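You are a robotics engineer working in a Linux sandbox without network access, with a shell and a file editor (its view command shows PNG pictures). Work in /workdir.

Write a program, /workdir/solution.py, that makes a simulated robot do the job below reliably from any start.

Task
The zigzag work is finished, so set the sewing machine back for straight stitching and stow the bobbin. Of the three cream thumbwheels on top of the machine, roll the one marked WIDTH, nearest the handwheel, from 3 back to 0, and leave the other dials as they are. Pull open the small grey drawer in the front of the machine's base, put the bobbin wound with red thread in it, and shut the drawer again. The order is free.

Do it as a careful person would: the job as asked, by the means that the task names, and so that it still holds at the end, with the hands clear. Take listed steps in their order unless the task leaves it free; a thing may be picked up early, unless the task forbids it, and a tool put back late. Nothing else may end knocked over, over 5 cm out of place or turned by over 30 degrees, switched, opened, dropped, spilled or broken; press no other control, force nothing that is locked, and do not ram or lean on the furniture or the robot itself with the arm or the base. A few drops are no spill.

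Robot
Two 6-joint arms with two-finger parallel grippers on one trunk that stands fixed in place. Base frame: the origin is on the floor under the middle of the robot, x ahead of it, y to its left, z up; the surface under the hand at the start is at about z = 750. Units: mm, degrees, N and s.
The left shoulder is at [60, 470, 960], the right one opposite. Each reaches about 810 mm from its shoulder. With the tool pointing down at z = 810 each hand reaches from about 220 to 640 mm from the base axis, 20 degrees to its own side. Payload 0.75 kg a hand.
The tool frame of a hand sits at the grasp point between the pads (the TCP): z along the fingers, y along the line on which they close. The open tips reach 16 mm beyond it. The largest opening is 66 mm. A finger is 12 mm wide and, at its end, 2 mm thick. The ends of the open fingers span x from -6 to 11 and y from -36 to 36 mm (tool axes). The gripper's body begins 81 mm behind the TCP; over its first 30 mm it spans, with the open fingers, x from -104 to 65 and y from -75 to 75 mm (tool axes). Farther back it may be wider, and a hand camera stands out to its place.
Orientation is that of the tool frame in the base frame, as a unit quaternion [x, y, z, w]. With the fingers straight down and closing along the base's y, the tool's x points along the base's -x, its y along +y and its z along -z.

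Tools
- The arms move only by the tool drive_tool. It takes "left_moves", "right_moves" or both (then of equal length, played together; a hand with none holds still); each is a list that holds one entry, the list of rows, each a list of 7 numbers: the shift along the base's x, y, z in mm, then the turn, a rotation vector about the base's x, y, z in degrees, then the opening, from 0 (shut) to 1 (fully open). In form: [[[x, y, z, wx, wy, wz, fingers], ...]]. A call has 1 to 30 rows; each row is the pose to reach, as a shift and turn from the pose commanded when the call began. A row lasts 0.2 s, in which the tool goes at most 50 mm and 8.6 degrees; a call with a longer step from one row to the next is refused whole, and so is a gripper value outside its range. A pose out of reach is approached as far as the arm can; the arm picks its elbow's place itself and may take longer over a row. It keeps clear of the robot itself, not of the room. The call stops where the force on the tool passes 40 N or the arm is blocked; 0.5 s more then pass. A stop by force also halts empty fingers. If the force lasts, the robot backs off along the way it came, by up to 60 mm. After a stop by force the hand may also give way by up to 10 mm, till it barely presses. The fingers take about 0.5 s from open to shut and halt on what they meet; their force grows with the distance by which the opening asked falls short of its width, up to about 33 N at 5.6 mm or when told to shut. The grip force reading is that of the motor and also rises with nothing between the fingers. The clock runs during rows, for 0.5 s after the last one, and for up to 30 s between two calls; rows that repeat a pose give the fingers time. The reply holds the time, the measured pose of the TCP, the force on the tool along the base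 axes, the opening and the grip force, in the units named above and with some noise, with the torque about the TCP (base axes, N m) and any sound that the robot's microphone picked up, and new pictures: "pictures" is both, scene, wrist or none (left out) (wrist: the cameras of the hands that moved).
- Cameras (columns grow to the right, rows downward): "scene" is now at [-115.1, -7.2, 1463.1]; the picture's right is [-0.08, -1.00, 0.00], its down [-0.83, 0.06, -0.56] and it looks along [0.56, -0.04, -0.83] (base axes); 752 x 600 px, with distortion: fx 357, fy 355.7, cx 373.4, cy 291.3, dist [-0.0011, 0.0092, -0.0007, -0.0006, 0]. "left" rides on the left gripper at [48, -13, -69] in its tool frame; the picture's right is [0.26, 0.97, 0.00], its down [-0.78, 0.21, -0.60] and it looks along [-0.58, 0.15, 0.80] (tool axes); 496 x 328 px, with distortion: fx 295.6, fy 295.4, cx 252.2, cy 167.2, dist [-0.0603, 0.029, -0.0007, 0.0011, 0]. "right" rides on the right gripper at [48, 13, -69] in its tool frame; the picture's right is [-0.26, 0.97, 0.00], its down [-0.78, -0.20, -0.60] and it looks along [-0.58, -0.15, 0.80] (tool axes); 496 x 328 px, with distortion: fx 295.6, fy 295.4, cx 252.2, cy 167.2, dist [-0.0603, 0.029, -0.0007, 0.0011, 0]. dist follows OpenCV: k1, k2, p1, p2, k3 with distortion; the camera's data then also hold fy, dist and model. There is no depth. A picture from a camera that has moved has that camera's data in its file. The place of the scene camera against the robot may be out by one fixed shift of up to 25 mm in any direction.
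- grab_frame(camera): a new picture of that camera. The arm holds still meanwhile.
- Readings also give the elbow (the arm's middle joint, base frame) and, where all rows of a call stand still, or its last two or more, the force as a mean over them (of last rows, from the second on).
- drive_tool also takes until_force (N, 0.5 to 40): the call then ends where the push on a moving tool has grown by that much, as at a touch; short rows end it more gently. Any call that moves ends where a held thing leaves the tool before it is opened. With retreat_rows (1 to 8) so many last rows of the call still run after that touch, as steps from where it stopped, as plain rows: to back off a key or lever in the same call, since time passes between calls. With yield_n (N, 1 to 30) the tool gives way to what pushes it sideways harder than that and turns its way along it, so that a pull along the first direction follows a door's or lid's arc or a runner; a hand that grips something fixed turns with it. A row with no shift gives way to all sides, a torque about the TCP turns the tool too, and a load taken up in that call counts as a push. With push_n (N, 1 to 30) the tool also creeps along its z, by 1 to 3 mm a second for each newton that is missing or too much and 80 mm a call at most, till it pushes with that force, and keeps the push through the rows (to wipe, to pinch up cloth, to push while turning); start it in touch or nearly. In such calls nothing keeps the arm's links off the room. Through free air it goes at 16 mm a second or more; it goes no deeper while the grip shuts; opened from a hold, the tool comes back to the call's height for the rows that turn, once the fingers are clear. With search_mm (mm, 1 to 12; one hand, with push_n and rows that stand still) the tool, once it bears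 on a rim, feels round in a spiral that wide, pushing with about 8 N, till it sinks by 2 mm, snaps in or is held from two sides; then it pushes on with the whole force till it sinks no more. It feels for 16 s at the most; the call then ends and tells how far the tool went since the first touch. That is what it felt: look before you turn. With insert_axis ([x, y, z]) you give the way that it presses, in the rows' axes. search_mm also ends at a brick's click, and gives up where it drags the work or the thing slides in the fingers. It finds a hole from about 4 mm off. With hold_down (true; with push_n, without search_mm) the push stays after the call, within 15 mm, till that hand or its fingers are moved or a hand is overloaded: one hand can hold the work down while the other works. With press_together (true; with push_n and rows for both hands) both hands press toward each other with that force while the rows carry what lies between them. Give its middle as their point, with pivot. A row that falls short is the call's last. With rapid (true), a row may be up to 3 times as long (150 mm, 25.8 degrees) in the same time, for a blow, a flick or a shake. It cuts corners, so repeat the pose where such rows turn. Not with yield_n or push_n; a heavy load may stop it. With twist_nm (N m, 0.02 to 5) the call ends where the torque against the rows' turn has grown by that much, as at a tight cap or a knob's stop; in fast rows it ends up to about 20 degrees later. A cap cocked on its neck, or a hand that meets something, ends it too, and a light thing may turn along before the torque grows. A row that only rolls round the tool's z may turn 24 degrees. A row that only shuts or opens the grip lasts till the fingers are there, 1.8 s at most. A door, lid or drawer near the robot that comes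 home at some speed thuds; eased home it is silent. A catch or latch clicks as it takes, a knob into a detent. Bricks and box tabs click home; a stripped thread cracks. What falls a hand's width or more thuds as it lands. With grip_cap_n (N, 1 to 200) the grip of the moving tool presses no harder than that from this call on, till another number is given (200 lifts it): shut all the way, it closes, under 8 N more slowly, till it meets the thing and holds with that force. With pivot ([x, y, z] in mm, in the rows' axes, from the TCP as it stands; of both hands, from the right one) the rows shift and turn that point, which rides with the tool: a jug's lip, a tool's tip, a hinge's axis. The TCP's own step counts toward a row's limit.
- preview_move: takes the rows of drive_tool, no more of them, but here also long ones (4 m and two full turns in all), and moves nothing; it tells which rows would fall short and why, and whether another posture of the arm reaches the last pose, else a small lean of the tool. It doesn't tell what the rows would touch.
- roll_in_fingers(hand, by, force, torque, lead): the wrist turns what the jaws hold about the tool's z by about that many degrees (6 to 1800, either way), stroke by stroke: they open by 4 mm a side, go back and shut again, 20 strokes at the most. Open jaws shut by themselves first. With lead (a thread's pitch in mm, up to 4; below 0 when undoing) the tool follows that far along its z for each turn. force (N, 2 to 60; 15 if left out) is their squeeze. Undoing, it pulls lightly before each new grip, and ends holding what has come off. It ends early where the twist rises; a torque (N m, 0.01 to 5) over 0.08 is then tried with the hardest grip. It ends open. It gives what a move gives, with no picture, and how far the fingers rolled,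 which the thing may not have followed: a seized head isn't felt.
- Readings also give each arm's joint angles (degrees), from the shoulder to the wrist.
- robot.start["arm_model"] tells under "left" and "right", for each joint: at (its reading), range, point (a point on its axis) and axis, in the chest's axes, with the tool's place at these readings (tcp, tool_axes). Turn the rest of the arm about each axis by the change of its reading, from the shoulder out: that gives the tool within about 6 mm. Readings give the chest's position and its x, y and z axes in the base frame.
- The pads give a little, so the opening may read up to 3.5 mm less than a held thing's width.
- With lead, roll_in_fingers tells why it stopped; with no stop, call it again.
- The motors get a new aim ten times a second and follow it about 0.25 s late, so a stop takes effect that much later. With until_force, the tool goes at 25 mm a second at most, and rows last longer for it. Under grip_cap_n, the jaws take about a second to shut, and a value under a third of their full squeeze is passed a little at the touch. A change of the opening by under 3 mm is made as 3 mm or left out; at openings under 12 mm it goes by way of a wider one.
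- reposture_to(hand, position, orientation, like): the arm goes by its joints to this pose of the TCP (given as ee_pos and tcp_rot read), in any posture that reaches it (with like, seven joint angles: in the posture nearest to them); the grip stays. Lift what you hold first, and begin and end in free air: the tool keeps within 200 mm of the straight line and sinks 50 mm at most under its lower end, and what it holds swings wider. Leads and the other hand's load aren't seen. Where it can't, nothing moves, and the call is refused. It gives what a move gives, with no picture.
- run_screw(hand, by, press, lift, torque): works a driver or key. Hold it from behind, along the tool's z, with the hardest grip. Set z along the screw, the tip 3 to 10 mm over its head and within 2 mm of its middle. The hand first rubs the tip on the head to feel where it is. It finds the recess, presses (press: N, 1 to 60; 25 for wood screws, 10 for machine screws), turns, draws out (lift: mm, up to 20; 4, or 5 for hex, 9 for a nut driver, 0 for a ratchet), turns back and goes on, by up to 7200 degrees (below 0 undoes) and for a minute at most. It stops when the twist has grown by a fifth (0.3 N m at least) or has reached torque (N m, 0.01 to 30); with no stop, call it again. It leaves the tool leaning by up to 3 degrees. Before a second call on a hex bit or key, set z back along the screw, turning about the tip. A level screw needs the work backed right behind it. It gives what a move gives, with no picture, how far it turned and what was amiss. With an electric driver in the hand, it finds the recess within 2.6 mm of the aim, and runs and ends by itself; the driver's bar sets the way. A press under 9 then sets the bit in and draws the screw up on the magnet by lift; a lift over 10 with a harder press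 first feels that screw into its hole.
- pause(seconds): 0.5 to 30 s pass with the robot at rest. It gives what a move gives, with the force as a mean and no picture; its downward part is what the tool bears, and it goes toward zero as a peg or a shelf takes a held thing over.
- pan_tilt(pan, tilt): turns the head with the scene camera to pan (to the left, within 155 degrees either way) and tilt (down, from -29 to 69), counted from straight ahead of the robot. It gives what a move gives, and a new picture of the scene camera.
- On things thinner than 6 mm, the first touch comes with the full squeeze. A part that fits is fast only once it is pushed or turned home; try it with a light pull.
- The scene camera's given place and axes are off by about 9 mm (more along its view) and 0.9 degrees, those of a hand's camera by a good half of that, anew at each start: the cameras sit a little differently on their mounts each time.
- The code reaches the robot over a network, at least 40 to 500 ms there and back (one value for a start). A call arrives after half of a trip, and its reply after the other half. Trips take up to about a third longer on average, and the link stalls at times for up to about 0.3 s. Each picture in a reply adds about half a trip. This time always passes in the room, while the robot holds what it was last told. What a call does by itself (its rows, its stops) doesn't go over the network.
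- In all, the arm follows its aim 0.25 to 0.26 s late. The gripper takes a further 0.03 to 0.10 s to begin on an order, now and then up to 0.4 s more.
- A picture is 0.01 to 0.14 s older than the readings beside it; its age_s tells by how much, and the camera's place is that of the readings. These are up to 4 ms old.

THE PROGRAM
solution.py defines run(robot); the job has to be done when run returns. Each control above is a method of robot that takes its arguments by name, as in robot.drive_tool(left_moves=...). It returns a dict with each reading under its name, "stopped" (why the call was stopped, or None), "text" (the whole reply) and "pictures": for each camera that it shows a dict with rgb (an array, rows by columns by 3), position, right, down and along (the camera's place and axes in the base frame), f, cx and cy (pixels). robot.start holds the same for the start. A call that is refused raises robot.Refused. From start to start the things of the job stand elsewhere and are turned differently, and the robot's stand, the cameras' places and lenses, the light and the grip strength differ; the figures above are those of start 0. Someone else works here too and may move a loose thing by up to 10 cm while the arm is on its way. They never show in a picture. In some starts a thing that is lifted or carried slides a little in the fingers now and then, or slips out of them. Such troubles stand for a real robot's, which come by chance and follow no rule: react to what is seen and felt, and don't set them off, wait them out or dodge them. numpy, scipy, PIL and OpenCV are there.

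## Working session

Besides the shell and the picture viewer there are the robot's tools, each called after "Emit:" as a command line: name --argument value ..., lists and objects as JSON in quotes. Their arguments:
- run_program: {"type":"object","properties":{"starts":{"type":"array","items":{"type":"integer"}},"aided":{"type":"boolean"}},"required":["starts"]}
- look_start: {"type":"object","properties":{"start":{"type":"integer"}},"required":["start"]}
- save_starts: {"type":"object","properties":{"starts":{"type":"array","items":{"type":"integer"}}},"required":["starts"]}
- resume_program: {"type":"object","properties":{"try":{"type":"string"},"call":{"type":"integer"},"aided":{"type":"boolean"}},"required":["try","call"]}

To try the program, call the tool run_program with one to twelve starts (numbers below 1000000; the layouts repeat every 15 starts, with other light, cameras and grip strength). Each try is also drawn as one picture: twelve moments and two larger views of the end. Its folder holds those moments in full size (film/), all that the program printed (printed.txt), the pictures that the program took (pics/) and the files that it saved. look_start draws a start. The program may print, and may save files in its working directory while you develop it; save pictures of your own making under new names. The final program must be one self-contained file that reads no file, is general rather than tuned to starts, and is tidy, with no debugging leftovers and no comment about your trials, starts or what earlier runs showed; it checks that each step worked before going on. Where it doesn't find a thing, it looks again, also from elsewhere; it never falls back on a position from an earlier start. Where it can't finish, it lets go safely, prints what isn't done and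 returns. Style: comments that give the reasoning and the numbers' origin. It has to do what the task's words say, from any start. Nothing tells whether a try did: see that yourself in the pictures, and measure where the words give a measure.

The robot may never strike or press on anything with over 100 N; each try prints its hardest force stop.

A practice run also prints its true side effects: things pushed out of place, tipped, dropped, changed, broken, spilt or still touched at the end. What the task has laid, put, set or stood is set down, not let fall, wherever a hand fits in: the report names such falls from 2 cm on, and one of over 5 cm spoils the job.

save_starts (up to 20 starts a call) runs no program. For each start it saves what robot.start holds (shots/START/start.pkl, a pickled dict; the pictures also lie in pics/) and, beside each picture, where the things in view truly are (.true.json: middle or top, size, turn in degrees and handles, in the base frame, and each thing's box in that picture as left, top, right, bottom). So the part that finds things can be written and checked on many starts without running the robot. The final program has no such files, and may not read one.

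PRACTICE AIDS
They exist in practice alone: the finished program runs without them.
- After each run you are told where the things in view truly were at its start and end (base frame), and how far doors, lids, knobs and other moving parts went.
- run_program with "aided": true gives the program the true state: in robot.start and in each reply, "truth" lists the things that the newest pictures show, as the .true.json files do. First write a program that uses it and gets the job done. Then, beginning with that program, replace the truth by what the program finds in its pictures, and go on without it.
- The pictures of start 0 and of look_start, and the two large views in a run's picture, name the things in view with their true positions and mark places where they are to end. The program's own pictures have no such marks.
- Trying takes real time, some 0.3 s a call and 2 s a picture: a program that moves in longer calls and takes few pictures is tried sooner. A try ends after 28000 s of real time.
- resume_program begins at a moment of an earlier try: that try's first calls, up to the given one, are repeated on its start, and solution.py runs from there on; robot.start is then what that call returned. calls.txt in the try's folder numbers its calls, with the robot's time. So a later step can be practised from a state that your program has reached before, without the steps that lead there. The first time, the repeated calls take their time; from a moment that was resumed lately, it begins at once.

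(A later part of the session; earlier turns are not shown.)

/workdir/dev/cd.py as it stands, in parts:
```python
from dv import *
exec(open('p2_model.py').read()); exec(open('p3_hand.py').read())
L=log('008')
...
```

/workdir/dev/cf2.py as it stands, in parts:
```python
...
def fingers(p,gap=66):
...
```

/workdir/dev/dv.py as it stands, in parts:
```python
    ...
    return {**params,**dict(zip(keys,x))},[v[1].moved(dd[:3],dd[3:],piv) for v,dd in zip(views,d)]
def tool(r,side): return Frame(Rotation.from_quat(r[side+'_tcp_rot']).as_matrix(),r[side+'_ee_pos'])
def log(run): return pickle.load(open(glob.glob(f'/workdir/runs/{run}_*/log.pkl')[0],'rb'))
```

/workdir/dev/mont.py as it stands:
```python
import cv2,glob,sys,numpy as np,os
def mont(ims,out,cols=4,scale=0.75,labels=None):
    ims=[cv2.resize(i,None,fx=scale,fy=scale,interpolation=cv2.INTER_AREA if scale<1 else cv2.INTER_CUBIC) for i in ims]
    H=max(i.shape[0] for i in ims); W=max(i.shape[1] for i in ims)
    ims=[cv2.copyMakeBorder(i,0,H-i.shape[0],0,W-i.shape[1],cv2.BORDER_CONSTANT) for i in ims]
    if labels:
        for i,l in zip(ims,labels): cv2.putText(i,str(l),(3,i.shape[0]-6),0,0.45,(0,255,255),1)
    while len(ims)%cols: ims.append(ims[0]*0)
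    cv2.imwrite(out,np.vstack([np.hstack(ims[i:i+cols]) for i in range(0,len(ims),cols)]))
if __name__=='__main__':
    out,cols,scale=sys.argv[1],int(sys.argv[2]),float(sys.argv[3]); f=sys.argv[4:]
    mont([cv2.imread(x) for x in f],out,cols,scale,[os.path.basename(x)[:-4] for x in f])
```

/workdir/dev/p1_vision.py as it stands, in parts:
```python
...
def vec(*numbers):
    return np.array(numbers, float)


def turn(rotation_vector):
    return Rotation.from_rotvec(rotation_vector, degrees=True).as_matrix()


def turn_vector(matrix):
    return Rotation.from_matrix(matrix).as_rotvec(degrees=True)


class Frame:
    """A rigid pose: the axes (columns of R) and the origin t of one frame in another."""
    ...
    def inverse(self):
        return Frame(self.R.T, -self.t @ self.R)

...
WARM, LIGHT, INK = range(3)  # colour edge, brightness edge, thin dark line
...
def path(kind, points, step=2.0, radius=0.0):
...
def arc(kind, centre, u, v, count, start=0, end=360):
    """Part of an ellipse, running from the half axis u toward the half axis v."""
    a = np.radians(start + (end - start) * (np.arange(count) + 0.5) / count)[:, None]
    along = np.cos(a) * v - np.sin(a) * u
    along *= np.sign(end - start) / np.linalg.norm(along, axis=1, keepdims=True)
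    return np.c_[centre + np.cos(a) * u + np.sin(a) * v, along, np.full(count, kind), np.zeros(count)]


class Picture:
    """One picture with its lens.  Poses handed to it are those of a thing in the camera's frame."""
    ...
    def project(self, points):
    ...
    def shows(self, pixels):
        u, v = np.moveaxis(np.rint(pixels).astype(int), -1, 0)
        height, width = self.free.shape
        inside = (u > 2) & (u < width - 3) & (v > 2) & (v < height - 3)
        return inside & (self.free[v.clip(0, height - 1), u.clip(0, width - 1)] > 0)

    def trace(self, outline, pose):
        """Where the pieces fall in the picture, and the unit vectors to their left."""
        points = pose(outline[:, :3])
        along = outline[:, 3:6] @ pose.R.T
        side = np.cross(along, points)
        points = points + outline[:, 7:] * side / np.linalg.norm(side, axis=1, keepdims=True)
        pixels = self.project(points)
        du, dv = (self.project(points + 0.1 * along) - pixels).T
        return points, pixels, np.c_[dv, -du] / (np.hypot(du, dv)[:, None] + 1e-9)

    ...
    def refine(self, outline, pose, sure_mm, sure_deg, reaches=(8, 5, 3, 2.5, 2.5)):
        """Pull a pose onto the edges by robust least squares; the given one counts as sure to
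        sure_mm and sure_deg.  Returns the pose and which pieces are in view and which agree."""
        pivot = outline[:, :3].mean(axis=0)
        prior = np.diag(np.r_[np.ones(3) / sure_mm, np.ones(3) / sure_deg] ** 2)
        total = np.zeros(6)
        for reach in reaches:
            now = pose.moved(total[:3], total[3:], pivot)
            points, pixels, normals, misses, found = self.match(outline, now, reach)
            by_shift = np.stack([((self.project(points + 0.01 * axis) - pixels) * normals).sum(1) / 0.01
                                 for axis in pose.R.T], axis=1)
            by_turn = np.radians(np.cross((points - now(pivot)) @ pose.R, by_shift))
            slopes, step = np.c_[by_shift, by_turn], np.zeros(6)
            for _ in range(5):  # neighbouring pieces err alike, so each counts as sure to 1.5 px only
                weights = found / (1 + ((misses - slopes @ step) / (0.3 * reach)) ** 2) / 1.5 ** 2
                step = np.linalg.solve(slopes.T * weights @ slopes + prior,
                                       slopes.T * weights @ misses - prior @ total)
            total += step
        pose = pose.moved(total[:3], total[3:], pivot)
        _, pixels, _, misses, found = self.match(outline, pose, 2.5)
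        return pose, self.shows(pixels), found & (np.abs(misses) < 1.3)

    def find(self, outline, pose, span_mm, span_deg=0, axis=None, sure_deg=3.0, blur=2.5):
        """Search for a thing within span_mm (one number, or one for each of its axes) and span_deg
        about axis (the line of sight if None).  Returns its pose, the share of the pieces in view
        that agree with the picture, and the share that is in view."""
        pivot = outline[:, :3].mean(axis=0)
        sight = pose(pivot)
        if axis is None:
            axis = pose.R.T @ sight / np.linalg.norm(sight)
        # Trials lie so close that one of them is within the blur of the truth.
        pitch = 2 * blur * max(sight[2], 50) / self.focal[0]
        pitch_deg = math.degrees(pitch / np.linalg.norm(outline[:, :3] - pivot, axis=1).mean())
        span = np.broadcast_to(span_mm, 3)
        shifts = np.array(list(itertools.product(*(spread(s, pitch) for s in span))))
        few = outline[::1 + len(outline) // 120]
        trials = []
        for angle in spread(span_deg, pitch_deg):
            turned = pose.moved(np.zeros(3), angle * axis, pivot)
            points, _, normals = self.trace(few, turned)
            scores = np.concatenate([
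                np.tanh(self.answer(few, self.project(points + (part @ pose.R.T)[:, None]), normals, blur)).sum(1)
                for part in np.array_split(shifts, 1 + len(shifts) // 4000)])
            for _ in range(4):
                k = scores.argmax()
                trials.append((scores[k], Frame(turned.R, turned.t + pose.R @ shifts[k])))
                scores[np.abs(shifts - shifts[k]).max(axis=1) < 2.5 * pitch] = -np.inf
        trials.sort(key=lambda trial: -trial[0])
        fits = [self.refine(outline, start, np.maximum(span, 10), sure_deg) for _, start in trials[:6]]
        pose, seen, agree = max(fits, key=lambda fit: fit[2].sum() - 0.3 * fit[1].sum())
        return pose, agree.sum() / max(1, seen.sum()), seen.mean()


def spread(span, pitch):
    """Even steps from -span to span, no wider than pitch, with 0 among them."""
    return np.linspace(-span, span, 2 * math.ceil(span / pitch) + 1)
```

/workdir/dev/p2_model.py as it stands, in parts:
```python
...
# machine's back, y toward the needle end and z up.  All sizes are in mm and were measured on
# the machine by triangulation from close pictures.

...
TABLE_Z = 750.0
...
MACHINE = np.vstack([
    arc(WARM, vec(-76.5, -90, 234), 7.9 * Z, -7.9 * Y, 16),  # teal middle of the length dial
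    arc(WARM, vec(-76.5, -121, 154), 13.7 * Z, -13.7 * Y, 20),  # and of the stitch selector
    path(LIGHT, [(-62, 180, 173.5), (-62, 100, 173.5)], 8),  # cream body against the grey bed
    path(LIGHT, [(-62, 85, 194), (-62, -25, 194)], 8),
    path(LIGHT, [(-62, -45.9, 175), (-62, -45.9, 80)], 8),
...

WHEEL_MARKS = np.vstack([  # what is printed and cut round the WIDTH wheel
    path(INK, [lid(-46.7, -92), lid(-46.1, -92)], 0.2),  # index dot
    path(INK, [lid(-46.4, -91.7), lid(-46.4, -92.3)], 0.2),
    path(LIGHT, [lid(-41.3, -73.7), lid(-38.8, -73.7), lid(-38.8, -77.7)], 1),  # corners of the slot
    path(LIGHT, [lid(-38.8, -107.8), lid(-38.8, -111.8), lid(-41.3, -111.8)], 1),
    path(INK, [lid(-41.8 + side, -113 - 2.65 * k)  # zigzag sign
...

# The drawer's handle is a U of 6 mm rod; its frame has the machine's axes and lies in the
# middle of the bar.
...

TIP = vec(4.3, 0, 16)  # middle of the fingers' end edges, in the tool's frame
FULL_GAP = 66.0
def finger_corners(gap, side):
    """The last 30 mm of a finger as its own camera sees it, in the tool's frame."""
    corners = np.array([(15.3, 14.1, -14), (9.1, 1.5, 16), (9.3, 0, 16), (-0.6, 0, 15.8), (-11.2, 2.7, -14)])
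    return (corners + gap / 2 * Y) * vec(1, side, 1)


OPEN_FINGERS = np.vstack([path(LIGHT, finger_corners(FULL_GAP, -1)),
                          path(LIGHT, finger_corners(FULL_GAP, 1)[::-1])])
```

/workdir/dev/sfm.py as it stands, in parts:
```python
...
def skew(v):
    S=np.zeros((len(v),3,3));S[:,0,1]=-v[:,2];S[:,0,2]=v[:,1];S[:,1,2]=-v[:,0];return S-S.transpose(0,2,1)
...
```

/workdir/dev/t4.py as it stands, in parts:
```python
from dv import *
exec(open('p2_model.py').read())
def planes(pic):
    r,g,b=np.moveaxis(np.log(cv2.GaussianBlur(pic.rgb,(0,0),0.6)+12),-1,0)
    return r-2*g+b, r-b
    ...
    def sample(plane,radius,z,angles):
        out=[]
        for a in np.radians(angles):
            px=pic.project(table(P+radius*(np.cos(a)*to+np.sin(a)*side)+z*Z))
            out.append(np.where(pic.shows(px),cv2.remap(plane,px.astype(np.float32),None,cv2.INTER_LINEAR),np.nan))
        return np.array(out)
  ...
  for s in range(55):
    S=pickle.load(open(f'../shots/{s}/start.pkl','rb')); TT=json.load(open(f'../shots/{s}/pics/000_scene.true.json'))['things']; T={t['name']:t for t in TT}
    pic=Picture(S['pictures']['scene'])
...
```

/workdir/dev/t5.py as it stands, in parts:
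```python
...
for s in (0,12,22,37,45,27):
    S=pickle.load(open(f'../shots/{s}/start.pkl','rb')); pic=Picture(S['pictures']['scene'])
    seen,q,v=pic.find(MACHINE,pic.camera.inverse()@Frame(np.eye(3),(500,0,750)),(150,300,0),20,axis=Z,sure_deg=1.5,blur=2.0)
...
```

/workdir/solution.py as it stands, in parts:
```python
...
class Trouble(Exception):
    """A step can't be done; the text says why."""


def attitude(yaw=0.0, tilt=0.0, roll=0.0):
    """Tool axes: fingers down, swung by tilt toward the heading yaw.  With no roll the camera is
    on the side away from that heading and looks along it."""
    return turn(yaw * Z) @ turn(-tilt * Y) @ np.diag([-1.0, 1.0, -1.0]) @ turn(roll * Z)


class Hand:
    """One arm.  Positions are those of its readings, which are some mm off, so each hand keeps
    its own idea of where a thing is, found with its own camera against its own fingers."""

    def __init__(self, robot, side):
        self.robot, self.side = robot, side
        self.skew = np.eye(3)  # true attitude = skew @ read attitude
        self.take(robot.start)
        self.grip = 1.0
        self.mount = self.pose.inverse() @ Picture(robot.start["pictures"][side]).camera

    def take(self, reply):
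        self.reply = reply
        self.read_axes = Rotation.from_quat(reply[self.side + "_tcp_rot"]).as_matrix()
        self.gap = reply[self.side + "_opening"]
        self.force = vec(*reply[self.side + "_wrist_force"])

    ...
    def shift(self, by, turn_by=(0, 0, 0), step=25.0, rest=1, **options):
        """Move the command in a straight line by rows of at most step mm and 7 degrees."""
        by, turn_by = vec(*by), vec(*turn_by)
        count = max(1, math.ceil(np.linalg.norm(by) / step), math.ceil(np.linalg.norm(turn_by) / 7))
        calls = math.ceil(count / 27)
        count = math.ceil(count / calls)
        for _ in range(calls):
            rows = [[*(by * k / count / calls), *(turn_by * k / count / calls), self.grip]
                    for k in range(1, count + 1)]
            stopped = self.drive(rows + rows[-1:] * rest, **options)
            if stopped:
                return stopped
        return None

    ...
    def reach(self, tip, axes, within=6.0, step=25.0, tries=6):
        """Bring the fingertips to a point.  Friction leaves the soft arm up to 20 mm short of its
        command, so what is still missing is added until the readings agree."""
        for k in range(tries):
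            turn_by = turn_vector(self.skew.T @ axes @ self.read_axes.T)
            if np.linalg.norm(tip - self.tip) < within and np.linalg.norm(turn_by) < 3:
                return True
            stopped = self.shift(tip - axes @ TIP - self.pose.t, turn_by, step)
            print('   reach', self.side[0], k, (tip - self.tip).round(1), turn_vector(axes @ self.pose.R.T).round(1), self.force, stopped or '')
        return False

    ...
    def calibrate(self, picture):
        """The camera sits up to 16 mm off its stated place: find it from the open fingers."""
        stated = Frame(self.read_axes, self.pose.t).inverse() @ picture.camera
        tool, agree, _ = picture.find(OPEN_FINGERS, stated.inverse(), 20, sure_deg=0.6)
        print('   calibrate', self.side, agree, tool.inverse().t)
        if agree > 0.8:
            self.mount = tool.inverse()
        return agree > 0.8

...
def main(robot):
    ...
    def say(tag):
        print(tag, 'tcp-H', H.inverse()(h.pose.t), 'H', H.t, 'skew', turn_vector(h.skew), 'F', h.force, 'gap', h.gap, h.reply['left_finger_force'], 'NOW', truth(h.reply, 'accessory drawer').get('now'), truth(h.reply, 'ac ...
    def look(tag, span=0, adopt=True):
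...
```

View /workdir/v/a.png

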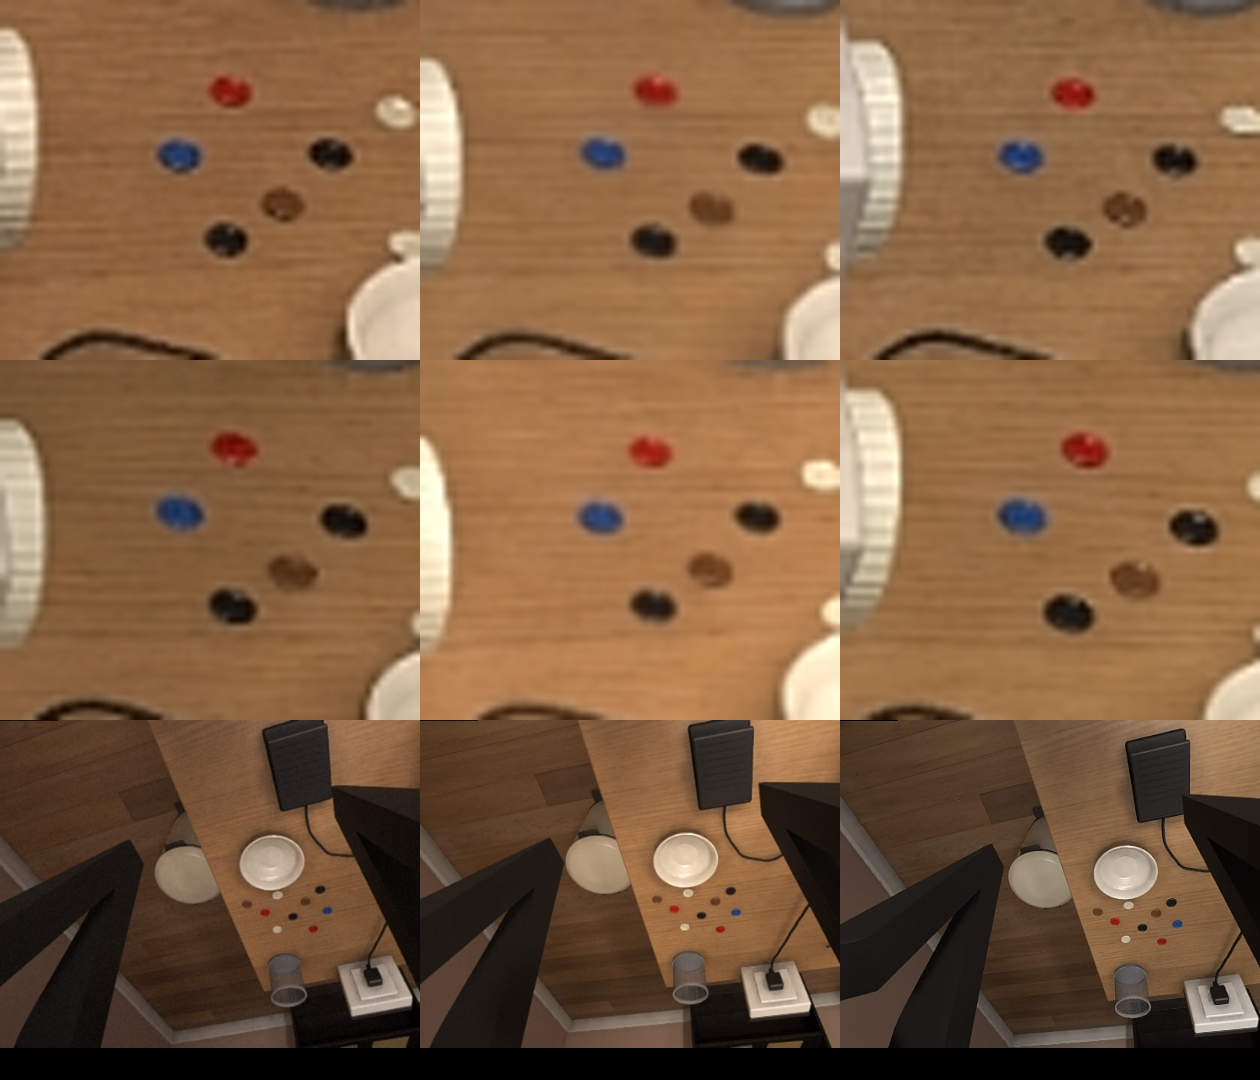

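```bash
cd /workdir/dev && mkdir -p old && cp p1_vision.py p2_model.py p3_hand.py old/ && python3 - <<'EOF'
s=open('p1_vision.py').read()
s=s.replace('''        pivot = outline[:, :3].mean(axis=0)
        sight = pose(pivot)
''','''        near = outline[(np.abs(self.trace(outline, pose)[1] - self.centre) < 1.4 * self.centre).all(axis=1)]
        if len(near) < 10:
            return pose, 0.0, 0
        pivot = near[:, :3].mean(axis=0)
        sight = pose(pivot)
''')
s=s.replace("np.linalg.norm(outline[:, :3] - pivot, axis=1).mean())","np.linalg.norm(near[:, :3] - pivot, axis=1).mean())")
s=s.replace("few = outline[::1 + len(outline) // 120]","few = near[::1 + len(near) // 120]")
s=s.replace("fits = [self.refine(outline, start,","fits = [self.refine(near, start,")
s=s.replace("return pose, agree.sum() / max(1, seen.sum()), seen.mean()","return pose, (agree & seen).sum() / max(1, seen.sum()), seen.sum()")
s=s.replace("that agree with the picture, and the share that is in view.","that agree with the picture, and how many are in view.")
s=s.replace('''    def trace(self, outline, pose):''','''    def sample(self, plane, points):
        """A plane's values at a grid of points in the camera's frame; nan where they are hidden."""
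        pixels = self.project(points)
        values = cv2.remap(plane, pixels.astype(np.float32), None, cv2.INTER_LINEAR)
        return np.where(self.shows(pixels), values, np.nan)

    def trace(self, outline, pose):''')
open('p1_vision.py','w').write(s)

s=open('p2_model.py').read()
a=s.index("# The drawer's handle is a U"); b=s.index("TIP = vec(")
s=s[:a]+'''WHEEL = np.vstack([MACHINE, WHEEL_MARKS])
WHEEL_AXLE = vec(-44.4, -92.8, 270)  # middle of the wheel's front face, which bears the digits

# The drawer's frame has the machine's axes and lies in the middle of the handle, a U of 6 mm rod.
HANDLE_SHUT = vec(-102, 25, 39)
HANDLE_AXIS = [(14, -22.3, 0), (4.6, -22.3, 0), (1.4, -20.9, 0), (0, -17.7, 0),
               (0, 17.7, 0), (1.4, 20.9, 0), (4.6, 22.3, 0), (14, 22.3, 0)]
HANDLE = np.vstack([path(WARM, HANDLE_AXIS, 1.5, 3.05), path(WARM, HANDLE_AXIS[::-1], 1.5, 3.05)])
OPEN_DRAWER = np.vstack([HANDLE, path(WARM, [(27, 59.7, 12.4), (85, 59.7, 12.4)], 3),
                         path(WARM, [(85, -59.7, 12.4), (27, -59.7, 12.4)], 3)])
DRAWER_FLOOR = -19.0

# The bobbin's frame lies in the middle of its underside.
BOBBIN = arc(WARM, 12 * Z, 10.3 * X, -10.3 * Y, 40)  # the grey top flange

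'''+s[b:]
s+='''

def find_bobbin(picture, ground, middle, span, upright=True):
    """The red bobbin within span of a point on the plane z = 0 of the frame ground, or None.
    Standing, it shows a grey flange over a sliver of red; otherwise any small red patch counts."""
    r, g, b = np.moveaxis(np.log(cv2.GaussianBlur(picture.rgb, (0, 0), 0.6) + 12), -1, 0)
    red, warm = r - 1.5 * g + 0.5 * b, r - b  # this red is the same for wood and for grey
    xs, ys = np.meshgrid(middle[0] + spread(span[0], 2.5), middle[1] + spread(span[1], 2.5))
    places = np.stack([xs, ys, 0 * xs], axis=-1)
    facing = (ground.inverse().t - places) * vec(1, 1, 0)
    facing /= np.linalg.norm(facing, axis=-1, keepdims=True) + 1e-9

    def ring(plane, radius, height, angles):
        points = [places + radius * facing @ turn(angle * Z).T + height * Z for angle in angles]
        return np.sort([picture.sample(plane, ground(p)) for p in points], axis=0)  # hidden ones last

    around = range(0, 360, 36)
    if upright:  # both contrasts are 0.25 to 0.6 on the bobbin; nothing else here has both over 0.1
        thread = ring(red, 9, 4.5, (-35, 0, 35)).mean(axis=0) - ring(red, 21, 6, around)[6]
        flange = ring(warm, 21, 6, around)[4] - ring(warm, 6.5, 12, range(0, 360, 60))[4]
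        score = np.minimum(thread, flange)
    else:
        score = ring(red, 2, 10, (0, 120, 240)).mean(axis=0) - np.nanmax(
            np.nan_to_num(ring(red, 21, 10, around), nan=-1), axis=0).clip(np.median(red))
    score = np.nan_to_num(score)
    if score.max() < 0.15:
        return None
    best = places.reshape(-1, 3)[score.argmax()]
    patch = (score > 0.6 * score.max()) & (np.linalg.norm(places - best, axis=-1) < 20)
    return places[patch].mean(axis=0)


def wheel_angle(picture, machine):
    """How far the wheel's last digit on the handwheel's side stands from the index, in degrees.
    The digits are 14.7 degrees apart and the 0 is the last, so the wheel is at 0 if this is."""
    angles = np.arange(-22, 22.1, 0.25)
    a, radius = np.meshgrid(np.radians(angles - 1), np.arange(23.6, 26.3, 0.2))
    points = WHEEL_AXLE + np.stack([0 * a, -radius * np.sin(a), radius * np.cos(a)], axis=-1)
    band = picture.sample(picture.planes[LIGHT], machine(points)).mean(axis=0)
    if np.isnan(band).any():
        return None
    band = cv2.GaussianBlur(band[None], (0, 0), 5)
    ink = (cv2.morphologyEx(band, cv2.MORPH_CLOSE, np.ones((1, 45))) - band)[0]
    peaks = (ink[1:-1] >= ink[:-2]) & (ink[1:-1] > ink[2:]) & (ink[1:-1] > max(0.02, 0.35 * ink.max()))
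    return angles[1:-1][peaks].max() if peaks.any() else None
'''
open('p2_model.py','w').write(s)
EOF
cat > p3_hand.py <<'EOF'


# ---------------------------------------------------------------- the hands


class Trouble(Exception):
    """A step can't be done; the text says why."""


def attitude(yaw=0.0, tilt=0.0, roll=0.0):
    """Tool axes: fingers down, swung by tilt toward the heading yaw.  With no roll the camera is
    on the side away from that heading and looks along it."""
    return turn(yaw * Z) @ turn(-tilt * Y) @ np.diag([-1.0, 1.0, -1.0]) @ turn(roll * Z)


class Hand:
    """One arm.  Positions are those of its readings, which are some mm off, so each hand keeps
    its own idea of where a thing is, found with its own camera against its own fingers."""

    def __init__(self, robot, side):
        self.robot, self.side = robot, side
        self.sign = 1 if side == "left" else -1
        self.skew = np.eye(3)  # true attitude = skew @ read attitude
        self.grip = 1.0
        self.take(robot.start)
        picture = Picture(robot.start["pictures"][side])
        self.mount = self.stated_mount = self.pose.inverse() @ picture.camera
        self.mount_fit = 0.7
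        self.calibrate(picture)

    def take(self, reply):
        self.reply = reply
        self.read_axes = Rotation.from_quat(reply[self.side + "_tcp_rot"]).as_matrix()
        self.gap = reply[self.side + "_opening"]

    @property
    def pose(self):
        return Frame(self.skew @ self.read_axes, self.reply[self.side + "_ee_pos"])

    @property
    def tip(self):
        return self.pose(TIP)

    # ---- moving

    def drive(self, rows, **options):
        moves = {self.side + "_moves": [[[float(number) for number in row] for row in rows]]}
        self.take(self.robot.drive_tool(**moves, **options))
        return self.reply["stopped"]

    def shift(self, by, turn_by=(0, 0, 0), step=25.0):
        """Move the command in a straight line by rows of at most step mm and 7 degrees."""
        by, turn_by = vec(*by), vec(*turn_by)
        count = max(1, math.ceil(np.linalg.norm(by) / step), math.ceil(np.linalg.norm(turn_by) / 7))
        calls = math.ceil(count / 29)
        shares = np.linspace(0, 1 / calls, math.ceil(count / calls) + 1)[1:]
        rows = [[*(by * share), *(turn_by * share), self.grip] for share in shares]
        for _ in range(calls):
            stopped = self.drive(rows + rows[-1:])  # the repeated row lets the arm settle
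            if stopped:
                raise Trouble(f"the {self.side} hand {stopped}")

    def set_gap(self, gap, squeeze=200):
        self.grip = min(1.0, gap / FULL_GAP)
        self.drive([[0, 0, 0, 0, 0, 0, self.grip]] * 3, grip_cap_n=squeeze)

    def reach(self, tip, axes, within=6.0, step=25.0, tries=4):
        """Bring the fingertips to a point.  Friction leaves the soft arm up to 20 mm short of its
        command, so what is still missing is added until the readings agree."""
        for _ in range(tries):
            turn_by = turn_vector(self.skew.T @ axes @ self.read_axes.T)
            if np.linalg.norm(tip - self.tip) < within and np.linalg.norm(turn_by) < 3:
                return
            self.shift(tip - axes @ TIP - self.pose.t, turn_by, step)
        if np.linalg.norm(tip - self.tip) > within + 8:
            raise Trouble(f"the {self.side} hand does not get to its place")

    def press(self, way, point, give, step=1.5):
        """Go on along a unit vector until the fingertips bear on something at about that point
        and the command lies give mm beyond them; the soft arm makes about 1.2 N of each mm.
        Standing still short of the point is only the joints' friction."""
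        lost = 0.0
        for _ in range(20):
            before = self.tip
            self.shift(3 * way, step=step)
            beyond = (self.tip - point) @ way
            lost = lost + 3 - (self.tip - before) @ way if beyond > -3 else 0.0
            if lost > give:
                return
            if beyond > 8:
                break
        raise Trouble(f"the {self.side} hand does not meet what it is to press on")

    # ---- seeing

    def calibrate(self, picture):
        """The camera sits up to 16 mm off its stated place: find it from the open fingers."""
        if self.gap > FULL_GAP - 1 and self.mount_fit < 0.97:
            tool, agree, _ = picture.find(OPEN_FINGERS, self.stated_mount.inverse(), 20, sure_deg=0.6)
            if agree > self.mount_fit:
                self.mount, self.mount_fit = tool.inverse(), agree

    def picture(self):
        """A new picture, taken at rest, with the fingers masked."""
        self.drive([[0, 0, 0, 0, 0, 0, self.grip]], pictures="wrist")
        picture = Picture(self.reply["pictures"][self.side])
        self.calibrate(picture)
        for side in (-1, 1):
            corners = picture.project(self.mount.inverse()(finger_corners(self.gap, side)))
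            corners[[0, -1]] += 20 * (corners[[0, -1]] - corners[[1, -2]])
            cv2.fillPoly(picture.free, [np.rint(corners).astype(np.int32)], 0)
        picture.free = cv2.erode(picture.free, np.ones((7, 7)))
        return picture

    def in_camera(self, frame):
        return (self.pose @ self.mount).inverse() @ frame

    def locate(self, picture, outline, frame, span, sure_deg=1.0):
        """Where a thing that is expected at frame is, or None.  It stands upright at a known
        heading, so a different attitude is the hand's error; a different place is the thing's."""
        rough = span > 20
        seen, agree, count = picture.find(outline, self.in_camera(frame), span, 6 if rough else 0,
                                          sure_deg=3.0 if rough else sure_deg, blur=3.5 if rough else 2.5)
        if agree < 0.65 or count < 25:
            return None
        tool = (self.mount @ seen).inverse()
        self.skew = frame.R @ tool.R @ self.read_axes.T
        return Frame(frame.R, self.pose.t - frame.R @ tool.t)

    def look(self, name, outline, frame, span=8):
        """Locate a thing that has to be there; a second picture is searched more widely."""
        for wide in (span, span + 15):
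            found = self.locate(self.picture(), outline, frame, wide)
            if found:
                return found
        raise Trouble(f"the {self.side} hand's camera does not find {name}")
EOF
cat > p4_job.py <<'EOF'


# ---------------------------------------------------------------- the job

REST = vec(300, 470, 1142)  # the left fingertips out of the way and out of the head camera's view
LANE_X = -175.0  # in the machine's frame: here the gripper passes the machine's front in any attitude
PULL = 85.0  # of the drawer's 95 mm of travel
BOBBIN_SEAT = vec(64, -8, DRAWER_FLOOR)  # middle of the floor that the open drawer shows

# Points on the gripper in the tool's frame: fingers, their rail, camera and bracket, wrist.
GRIPPER = np.array([
    *itertools.product((0, 9), (-19, 19), (16,)), *itertools.product((-11, 15), (-32, 32), (-14,)),
    *itertools.product((-22, 22), (-45, 45), (-50,)), *itertools.product((-25, 25), (-75, 75), (-81, -111)),
    *itertools.product((65,), (-35, 35), (-60, -111)), *itertools.product((-104,), (-30, 30), (-90, -125, -160)),
    *itertools.product((-35, 35), (-35, 35), (-150, -200, -250, -300))], float)
# Boxes in the machine's frame, by two corners: base, needle and pillar, upper arm, open drawer.
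OBSTACLES = np.array([[(-80, -197, 0), (80, 197, 72)], [(-77, -215, 0), (64, -46, 305)],
                      [(-30, -46, 0), (64, 165, 305)], [(-62, -46, 174), (64, 186, 305)],
                      [(-87 - PULL, -40, 0), (-80, 90, 62)], [(-105 - PULL, 0, 0), (-80, 50, 42)]], float)


class Job:
    def __init__(self, robot):
        self.robot = robot
        self.hands = [Hand(robot, "left"), Hand(robot, "right")]
        self.busy = None  # the hand that is away from its rest
        self.machine = None
        self.heading = 0.0

    def axes(self, yaw=0.0, tilt=0.0, roll=0.0):
        return attitude(self.heading + yaw, tilt, roll)

    def nearer_hand(self, point):
        return self.hands[0 if self.machine(point)[1] > -20 else 1]

    # ---- to and from the machine

    def gate(self, hand):
        """Half rolled and well clear of the machine; from here the wrist turns the right way."""
        hand.reach(self.machine((-210, hand.sign * 190, 245)), self.axes(0, 10, hand.sign * 90), 25, 35)

    def start_work(self, hand):
        if self.busy is not hand:
            self.clear_hands()
            self.busy = hand
            self.gate(hand)

    def back_off(self, hand, by=50):
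        """Draw the fingers out along their length, then come forward into the lane."""
        hand.reach(hand.tip - by * hand.pose.R[:, 2], hand.pose.R, 15)
        x, y, z = self.machine.inverse()(hand.tip)
        hand.reach(self.machine((min(x, LANE_X), y, max(z, 130))), hand.pose.R, 20)

    def clear_hands(self):
        hand = self.busy
        if hand:
            self.back_off(hand)
            if hand.pose.R[:, 0] @ self.machine.R[:, 0] > -0.5:
                self.gate(hand)
            self.busy = None
        for hand in self.hands:
            hand.grip = 1.0
            if np.linalg.norm(hand.tip - REST * (1, hand.sign, 1)) > 40:
                hand.reach(REST * (1, hand.sign, 1), attitude(), 25, 35)

    # ---- the head camera

    def scene_views(self):
        """Pictures that show the machine, each with its pose: the head as it is, then turned."""
        self.clear_hands()
        for head in (None, (0, 50), (25, 50), (-25, 50), (0, 35)):
            reply = (self.robot.pan_tilt(pan=head[0], tilt=head[1]) if head
                     else self.robot.grab_frame(camera="scene"))
            picture = Picture(reply["pictures"]["scene"])
            within_reach = picture.camera.inverse() @ Frame(t=(500, 0, TABLE_Z))
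            seen, agree, count = picture.find(MACHINE, within_reach, (150, 300, 0), 20, Z, 1.5, 2.0)
            if agree > 0.7 and count > 0.6 * len(MACHINE):
                yield picture, seen

    def find_machine(self):
        for picture, seen in self.scene_views():
            found = picture.camera @ seen
            self.heading = math.degrees(math.atan2(found.R[1, 0], found.R[0, 0]))
            self.machine = Frame(turn(self.heading * Z), (*found.t[:2], TABLE_Z))
            return
        raise Trouble("the head camera does not find the sewing machine")

    def spot_bobbin(self, dropped_at=None):
        """The bobbin's place in the machine's frame, and whether it stands on a flange."""
        for picture, seen in self.scene_views():
            place = find_bobbin(picture, seen, (-20, 50), (240, 600))
            if place is not None:
                return place, True
            if dropped_at is not None:
                place = find_bobbin(picture, seen, dropped_at, (200, 200), upright=False)
                if place is not None:
                    return place, False
        raise Trouble("the red bobbin is not to be seen")

    # ---- the WIDTH wheel

    def zero_width(self):
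        """Roll the wheel's rim away from the handwheel with the shut fingertips, up to its stop."""
        hand = self.busy = self.nearer_hand(WHEEL_AXLE - 100 * Y)
        axes = self.axes(0, 22)  # square to the sloping top
        down, along = axes[:, 2], self.machine.R[:, 1]
        rim = vec(-42.2, -103, 298.5)  # near the end of the slot where the stroke begins

        hand.set_gap(FULL_GAP)
        hand.reach(self.machine((-130, -95, 370)), self.axes(0, 12), 10, 35)
        machine = self.machine = hand.look("the machine", MACHINE, self.machine, 50)
        hand.set_gap(0)
        for give in (7, 7, 10, 13, None):  # 3 to 0 is 23 mm of rim, about what one stroke rolls
            hand.reach(machine(rim + 8 * Y) - 32 * down, axes, 4)
            machine = hand.look("the WIDTH wheel", WHEEL, machine)
            angle = wheel_angle(hand.picture(), hand.in_camera(machine))
            if angle is not None and abs(angle) < 2:
                return
            if give is None:
                raise Trouble("the WIDTH wheel does not show 0")
            for height in (16, 7):
                hand.reach(machine(rim) - height * down, axes, 1.5)
                machine = hand.look("the WIDTH wheel", WHEEL, machine)
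            hand.press(down, machine(rim), give)
            for _ in range(6):
                missing = (machine(rim + 25 * Y) - hand.tip) @ along
                if missing < 1:
                    break
                hand.shift(min(missing + 1, 15) * along, step=2)
            hand.shift(-45 * down, step=10)

    # ---- the drawer
    #
    # The camera is turned toward the machine (roll 180): it then sees the handle against the
    # table, and the bracket on the gripper's other side stays clear of the machine.

    def see_drawer(self, hand, pulled):
        self.start_work(hand)
        hand.set_gap(FULL_GAP)
        drawer = Frame(self.machine.R, self.machine(HANDLE_SHUT - pulled * X))
        if pulled:
            hand.reach(drawer((10, 0, 85)), self.axes(0, 25, 180), 10)
            return hand.look("the open drawer", OPEN_DRAWER, drawer, 25)
        hand.reach(drawer((-60, 0, 100)), self.axes(0, 40, 180), 10)
        drawer = hand.look("the drawer's handle", HANDLE, drawer, 45)
        hand.reach(drawer((-30, 0, 38)), self.axes(0, 30, 180), 5)
        return hand.look("the drawer's handle", HANDLE, drawer, 12)

    def face_handle(self, hand, drawer):
        """Stand with the open fingers level with the handle and 6 mm before it."""
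        for tip, within in (((-14, 0, 14), 5), ((-14, 0, -13), 2)):
            hand.reach(drawer(tip), self.axes(0, 15, 180), within)
            drawer = hand.look("the drawer's handle", HANDLE, drawer)
        return drawer

    def grip_handle(self, hand, drawer):
        """Take the U by the outsides of its legs, 51 mm apart, 4 mm before the drawer's front."""
        hand.reach(drawer((8, 0, -14.3)), self.axes(0, 15, 180), 2, 8, 3)
        hand.set_gap(0)
        if not 43 < hand.gap < 53:
            raise Trouble("the fingers have missed the drawer's handle")

    def leave_handle(self, hand):
        hand.set_gap(FULL_GAP)
        hand.reach(hand.tip + self.machine.R @ (-18, 0, 30), hand.pose.R, 8, 12)

    def open_drawer(self):
        hand = self.nearer_hand(HANDLE_SHUT)
        out = -self.machine.R[:, 0]
        self.shut = drawer = self.face_handle(hand, self.see_drawer(hand, 0))
        self.machine = self.shut @ Frame(t=-HANDLE_SHUT)
        self.grip_handle(hand, drawer)
        start = hand.tip
        for _ in range(5):
            missing = PULL - (hand.tip - start) @ out
            if missing < 3:
                break
            hand.shift(min(missing, 60) * out, step=6)
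        drawer = Frame(drawer.R, drawer.t + hand.tip - start)
        self.leave_handle(hand)
        drawer = hand.look("the open drawer", OPEN_DRAWER, drawer)
        if (drawer.t - self.shut.t) @ out < PULL - 10:
            raise Trouble("the drawer has not come out")

    def shut_drawer(self):
        hand = self.nearer_hand(HANDLE_SHUT)
        inward = self.machine.R[:, 0]
        drawer = self.see_drawer(hand, PULL)
        for give in (6, 12, 18):
            drawer = self.face_handle(hand, drawer)
            self.grip_handle(hand, drawer)
            home = hand.tip + ((self.shut.t - drawer.t) @ inward) * inward
            for _ in range(4):
                missing = (home - hand.tip) @ inward - 8
                if missing < 3:
                    break
                hand.shift(min(missing, 50) * inward, step=6)
            hand.press(inward, home, give, 0.75)  # slowly, to ease it home
            hand.shift(-give / 2 * inward)
            self.leave_handle(hand)
            drawer = hand.look("the drawer's handle", HANDLE, self.shut)
            if (self.shut.t - drawer.t) @ inward < 2:
                return
        raise Trouble("the drawer does not go fully home")

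    # ---- the bobbin

    def pick_axes(self, hand, place):
        """The attitude for a place on the table that keeps the gripper clear of the machine."""
        def merit(choice):
            yaw, tilt, roll = choice
            body = (GRIPPER - TIP) @ attitude(yaw, tilt, roll + yaw).T
            points = np.vstack([place + body + lift * Z for lift in (0, 40, 80)])
            outside = np.maximum(OBSTACLES[:, :1] - points, points - OBSTACLES[:, 1:])
            room = np.linalg.norm(outside.clip(0), axis=2) + outside.max(axis=2).clip(None, 0)
            return min(room.min(), 25) - 0.1 * tilt - 0.02 * abs(abs(roll) - 135)

        rolls = hand.sign * np.arange(45, 166, 15)  # the wrist joint ends at 175 degrees
        yaw, tilt, roll = max(itertools.product(range(-90, 91, 45), (0, 10, 20, 30), rolls), key=merit)
        return self.axes(yaw, tilt, roll + yaw)

    def pick(self, hand, place, upright):
        """Go down on the bobbin by sight and grip it.  False if it is not (or no longer) there."""
        axes = self.pick_axes(hand, place)
        above = self.machine(place) + 95 * Z + 30 * axes[:, 0]
        x, y, z = self.machine.inverse()(above)
        hand.reach(self.machine((min(x, LANE_X), y, 130)), axes, 20, 35)
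        hand.reach(above, axes, 10)
        seen = find_bobbin(hand.picture(), hand.in_camera(self.machine), place, (45, 45), upright)
        if seen is None:
            return False
        bobbin = Frame(self.machine.R, self.machine(seen))
        hand.set_gap(44)
        for height, within in ((50, 5), (22, 2.5), (2.5, 1.5)):
            hand.reach(bobbin(height * Z), axes, within, 10, 3)
            bobbin = self.resight(hand, bobbin, upright)
            if bobbin is None:
                return False
        hand.reach(bobbin(2.5 * Z), axes, 2.5, 10, 2)
        hand.set_gap(0, 15)
        return hand.gap > 6

    def resight(self, hand, bobbin, upright):
        picture = hand.picture()
        if upright:
            return hand.locate(picture, BOBBIN, bobbin, 14, 0.2)
        seen = find_bobbin(picture, hand.in_camera(bobbin), (0, 0), (20, 20), upright)
        return None if seen is None else Frame(bobbin.R, bobbin(seen))

    def carry(self, hand, drawer):
        """Low over the table to the drawer's side, over its 51 mm wall, and down on its floor."""
        axes = self.axes(0, 15, 180)
        seat = self.machine.inverse()(drawer(BOBBIN_SEAT))
        x, y, _ = self.machine.inverse()(hand.tip)
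        hand.reach(hand.tip + 20 * Z, hand.pose.R, 6, 10)
        if abs(y - seat[1]) > 130:
            hand.reach(self.machine((min(x, seat[0] - 15), y, 22)), hand.pose.R, 10, 15)
            x, y = seat[0] - 10, seat[1] + math.copysign(120, y - seat[1])
            hand.reach(self.machine((x, y, 25)), axes, 10, 15)
        hand.reach(self.machine((x, y, 68)), hand.pose.R, 4, 12)
        hand.reach(self.machine((*seat[:2], 66)), axes, 5, 12)
        hand.reach(drawer(BOBBIN_SEAT + 15 * Z), axes, 4, 10)
        hand.reach(drawer(BOBBIN_SEAT + 2.5 * Z), axes, 2, 5, 3)
        hand.set_gap(hand.gap + 14)
        hand.reach(drawer(BOBBIN_SEAT + 60 * Z), axes, 10, 12)

    def bobbin_in_drawer(self, hand, drawer):
        """The red shows only from the side, so look in from aslant, if need be from both sides."""
        floor = drawer @ Frame(t=DRAWER_FLOOR * Z)
        hand.set_gap(FULL_GAP)
        for y in (55, -45):
            hand.reach(drawer((35, y, 65)), self.axes(0, 20, 180), 10)
            if find_bobbin(hand.picture(), hand.in_camera(floor), (68, 0), (40, 52), False) is not None:
                return True
        return False

    def stow_bobbin(self, place):
        hand, upright, dropped_at = self.nearer_hand(place), True, None
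        drawer = self.see_drawer(hand, PULL)
        self.machine = Frame(drawer.R, self.machine.t + (drawer(-HANDLE_SHUT) - self.machine.t) * Z)
        for _ in range(6):
            self.start_work(hand)
            self.back_off(hand, 0)
            if self.pick(hand, place, upright):
                try:
                    self.carry(hand, drawer)
                except Trouble:
                    if hand.gap > 6:
                        raise
                    dropped_at = self.machine.inverse()(hand.tip)
                    hand.set_gap(44)
                    self.back_off(hand)
                if self.bobbin_in_drawer(hand, drawer):
                    return
            place, upright = self.spot_bobbin(dropped_at)
        raise Trouble("the bobbin could not be taken to the drawer")


def run(robot):
    job = Job(robot)
    try:
        job.find_machine()
        place, _ = job.spot_bobbin()
        job.zero_width()
        job.open_drawer()
        job.stow_bobbin(place)
        job.shut_drawer()
    except Trouble as trouble:
        print("Not done:", trouble)
    job.clear_hands()
EOF
cat > logwrap.py <<'EOF'


import pickle, sys, traceback
np.set_printoptions(precision=1, suppress=True, linewidth=200)
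NOTES = []
class Log:
    def __init__(s, robot):
        s.r = robot; s.start = robot.start; s.Refused = robot.Refused; s.items = [('start', {}, robot.start)]
    def __getattr__(s, name):
        f = getattr(s.r, name)
        def g(**kw):
            out = f(**kw); s.items.append((name, kw, out))
            extra = [l for l in out['text'].split('\n') if l.startswith('heard')]
            if extra or out.get('stopped'): note('!!', extra, out.get('stopped'))
            return out
        return g
def note(*a):
    NOTES.append('%3d ' % (len(LOG.items) - 1) + ' '.join(str(x) for x in a))
def tr(r):
    out = []
    for t in r.get('truth') or []:
        if t['name'] in ('stitch width dial', 'accessory drawer') and 'now' in t: out.append('%s=%s' % (t['name'][-4:], t['now']))
        if t['name'] == 'bobbin' and not (t['yaw'] == -90 and t['centre'][2] in (776, 814)): out.append('bob=%s t%s' % (t['centre'], t['tilt']))
    return ' '.join(out)
def wrap(cls, name, after):
    f = getattr(cls, name) if isinstance(cls, type) else cls[name]
    def g(*a, **k):
        try: out = f(*a, **k)
        except Trouble as e:
            note(name, 'TROUBLE', e); raise
        after(out, *a, **k); return out
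    if isinstance(cls, type): setattr(cls, name, g)
    else: cls[name] = g
SHOTS = []
wrap(Picture, 'find', lambda o, s, ol, p, span, *a, **k: (note('  find', len(ol), span, 'agree %.2f n %d' % o[1:]), SHOTS.append((len(LOG.items) - 1, 'find', len(ol), p.R, p.t, o[0].R, o[0].t, s.free))))
wrap(Hand, 'locate', lambda o, s, pic, ol, fr, *a, **k: note('  locate', s.side[0], None if o is None else (o.t, o.t - fr.t, 'tip', o.inverse()(s.tip), 'skew', turn_vector(s.skew)), tr(s.reply)))
wrap(Hand, 'reach', lambda o, s, tip, axes, *a, **k: note('  reach', s.side[0], tip, 'err', s.tip - tip, 'F', s.reply[s.side + '_wrist_force'], 'gap', s.gap))
wrap(Hand, 'shift', lambda o, s, by, *a, **k: note('      shift', s.side[0], vec(*by), 'tip', s.tip, 'F', s.reply[s.side + '_wrist_force']))
wrap(Hand, 'press', lambda o, s, way, point, *a, **k: note('  press', s.tip - point, 'F', s.reply[s.side + '_wrist_force']))
wrap(Hand, 'set_gap', lambda o, s, *a, **k: note('  gap', a, s.gap, s.reply[s.side + '_finger_force']))
wrap(globals(), 'wheel_angle', lambda o, pic, m: (note('wheel_angle', o, tr(LOG.items[-1][2])), SHOTS.append((len(LOG.items) - 1, 'wheel', 0, m.R, m.t, o, None, pic.free))))
wrap(globals(), 'find_bobbin', lambda o, pic, g, *a, **k: (note('find_bobbin', o, a, tr(LOG.items[-1][2])), SHOTS.append((len(LOG.items) - 1, 'bobbin', (a, k), g.R, g.t, o, None, pic.free))))
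for _n in [n for n, f in vars(Job).items() if callable(f) and n not in ('__init__', 'axes', 'nearer_hand', 'scene_views', 'resight')]:
    wrap(Job, _n, lambda o, s, *a, _n=_n, **k: note('==', _n, o if not isinstance(o, Frame) else o.t, 't', LOG.items[-1][2].get('t')) if _n != 'pick_axes' else note('== pick_axes', o[:, 0], o[:, 2]))
_run = run
def run(robot):
    global LOG
    LOG = Log(robot); NOTES.clear(); SHOTS.clear()
    try: _run(LOG)
    finally:
        pickle.dump(LOG.items, open('log.pkl', 'wb')); open('notes.txt', 'w').write('\n'.join(NOTES) + '\n')
        pickle.dump([s[:-1] + (np.packbits(s[-1]),) for s in SHOTS], open('shots.pkl', 'wb'))
EOF
cat > mk.sh <<'EOF'
#!/bin/sh
cd /workdir/dev
if [ "$1" = final ]; then cat p0_head.py p1_vision.py p2_model.py p3_hand.py p4_job.py > ../solution.py
else cat p1_vision.py p2_model.py p3_hand.py p4_job.py logwrap.py > ../solution.py; fi
python3 -c "import ast;ast.parse(open('../solution.py').read())"
EOF
chmod +x mk.sh; ./mk.sh; cat > t6.py <<'EOF'
from dv import *
exec(open('p2_model.py').read()); exec(open('p3_hand.py').read())
for s in range(55):
    S=pickle.load(open(f'../shots/{s}/start.pkl','rb')); T={t['name']:t for t in json.load(open(f'../shots/{s}/pics/000_scene.true.json'))['things']}
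    pic=Picture(S['pictures']['scene'])
    seen,q,v=pic.find(MACHINE,pic.camera.inverse()@Frame(np.eye(3),(500,0,750)),(150,300,0),20,axis=Z,sure_deg=1.5,blur=2.0)
    M0=vec(*T['accessory drawer']['handles'][0])-HANDLE_SHUT; tb=vec(*T['bobbin']['centre'])-M0
    p=find_bobbin(pic,seen,(-20,50),(240,600))
    class R: start=S
    print(s,'%.2f'%q,v,None if p is None else (p-tb)[:2],[round(Hand(R,x).mount_fit,2) for x in ('left','right')],end=' | ')
EOF
python3 t6.py
```

```text
0 0.97 199 [0.  1.5] [np.float64(1.0), np.float64(0.99)] | 1 0.93 199 [0.3 1. ] [np.float64(1.0), np.float64(1.0)] | 2 0.94 199 [2.  1.5] [np.float64(1.0), np.float64(0.97)] | 3 0.96 199 [ 0.5 -0.2] [np.float64(0.99), np.float64(0.96)] | 4 0.91 199 [ 2.1 -0.3] [np.float64(1.0), np.float64(0.97)] | 5 0.94 199 [-0.2  1.8] [np.float64(0.96), np.float64(0.92)] | 6 0.96 199 [2.8 0.3] [np.float64(1.0), np.float64(0.97)] | 7 0.92 199 [ 1.4 -1.7] [np.float64(1.0), np.float64(0.96)] | 8 0.93 199 [0.8 1. ] [np.float64(1.0), np.float64(0.97)] | 9 0.93 199 [-1.5  3. ] [np.float64(0.94), np.float64(0.99)] | 10 0.93 199 [2.8 1.3] [np.float64(0.96), np.float64(0.97)] | 11 0.95 199 [-1.1 -0.2] [np.float64(0.96), np.float64(0.97)] | 12 0.94 199 [ 1.1 -0.2] [np.float64(0.96), np.float64(0.97)] | 13 0.93 199 [ 4.3 -0.2] [np.float64(0.99), np.float64(0.99)] | 14 0.94 199 [0.2 0.5] [np.float64(0.99), np.float64(0.99)] | 15 0.96 199 [ 0.2 -0.2] [np.float64(0.97), np.float64(1.0)] | 16 0.96 199 [ 5.5 -0.7] [np.float64(0.99), np.float64(1.0)] | 17 0.95 199 [ 2. -1.] [np.float64(1.0), np.float64(1.0)] | 18 0.94 199 [ 0.3 -0.7] [np.float64(0.99), np.float64(0.95)] | 19 0.95 199 [-1.9  2.7] [np.float64(0.97), np.float64(0.97)] | 20 0.96 199 [1.3 1.3] [np.float64(0.96), np.float64(0.99)] | 21 0.92 199 [0.2 1.2] [np.float64(0.97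), np.float64(0.95)] | 22 0.95 199 [0.3 1.8] [np.float64(0.96), np.float64(0.97)] | 23 0.93 199 [ 2.7 -1.5] [np.float64(1.0), np.float64(0.97)] | 24 0.96 199 [ 0.4 -0.1] [np.float64(0.96), np.float64(0.97)] | 25 0.96 199 [-0.6  1.5] [np.float64(0.96), np.float64(0.96)] | 26 0.96 199 [1.2 0.2] [np.float64(0.96), np.float64(0.96)] | 27 0.97 199 [1.8 0.8] [np.float64(1.0), np.float64(1.0)] | 28 0.96 199 [0.7 1.1] [np.float64(0.99), np.float64(0.99)] | 29 0.96 199 [-1.5  1.9] [np.float64(0.99), np.float64(0.97)] | 30 0.94 199 [1.8 0.3] [np.float64(0.96), np.float64(0.92)] | 31 0.96 199 [1.5 0.5] [np.float64(0.99), np.float64(1.0)] | 32 0.96 199 [1.5 0.2] [np.float64(1.0), np.float64(1.0)] | 33 0.93 199 [ 0.  -0.2] [np.float64(1.0), np.float64(0.95)] | 34 0.95 199 [0.  1.8] [np.float64(0.99), np.float64(0.99)] | 35 0.93 199 [ 4.8 -0.8] [np.float64(0.96), np.float64(0.97)] | 36 0.93 199 [ 4.1 -0.3] [np.float64(0.96), np.float64(0.95)] | 37 0.95 199 [0. 1.] [np.float64(0.97), np.float64(1.0)] | 38 0.93 199 [ 2.7 -1. ] [np.float64(1.0), np.float64(0.95)] | 39 0.96 199 [ 2.2 -0.7] [np.float64(1.0), np.float64(0.99)] | 40 0.95 199 [ 2.2 -0.3] [np.float64(0.97), np.float64(1.0)] | 41 0.96 199 [ 1.5 -0.2] [np.float64(0.96), np.float64(1.0)] | 42 0.94 199 [ 3.4 -1.5] [np.float64(1.0), np.float64(0.95)] | 43 0.94 199 [2.5 0.6] [np.float64(0.96), np.float64(0.99)] | 44 0.93 199 [0.2 0.5] [np.float64(0.99), np.float64(0.99)] | 45 0.95 199 [ 0.7 -0.3] [np.float64(1.0), np.float64(0.94)] | 46 0.91 199 [2.  0.7] [np.float64(0.94), np.float64(0.95)] | 47 0.93 199 [1.1 0.9] [np.float64(1.0), np.float64(0.96)] | 48 0.96 199 [-0.8  1.4] [np.float64(1.0), np.float64(0.94)] | 49 0.96 199 [2.2 1.1] [np.float64(0.99), np.float64(0.99)] | 50 0.96 199 [ 2.8 -0.8] [np.float64(0.96), np.float64(0.97)]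 | 51 0.93 199 [2.8 0.3] [np.float64(1.0), np.float64(0.97)] | 52 0.96 199 [1.2 1.5] [np.float64(1.0), np.float64(0.99)] | 53 0.92 199 [ 2.7 -1.7] [np.float64(0.99), np.float64(0.99)] | 54 0.96 199 [1. 1.] [np.float64(1.0), np.float64(0.99)] | 
```

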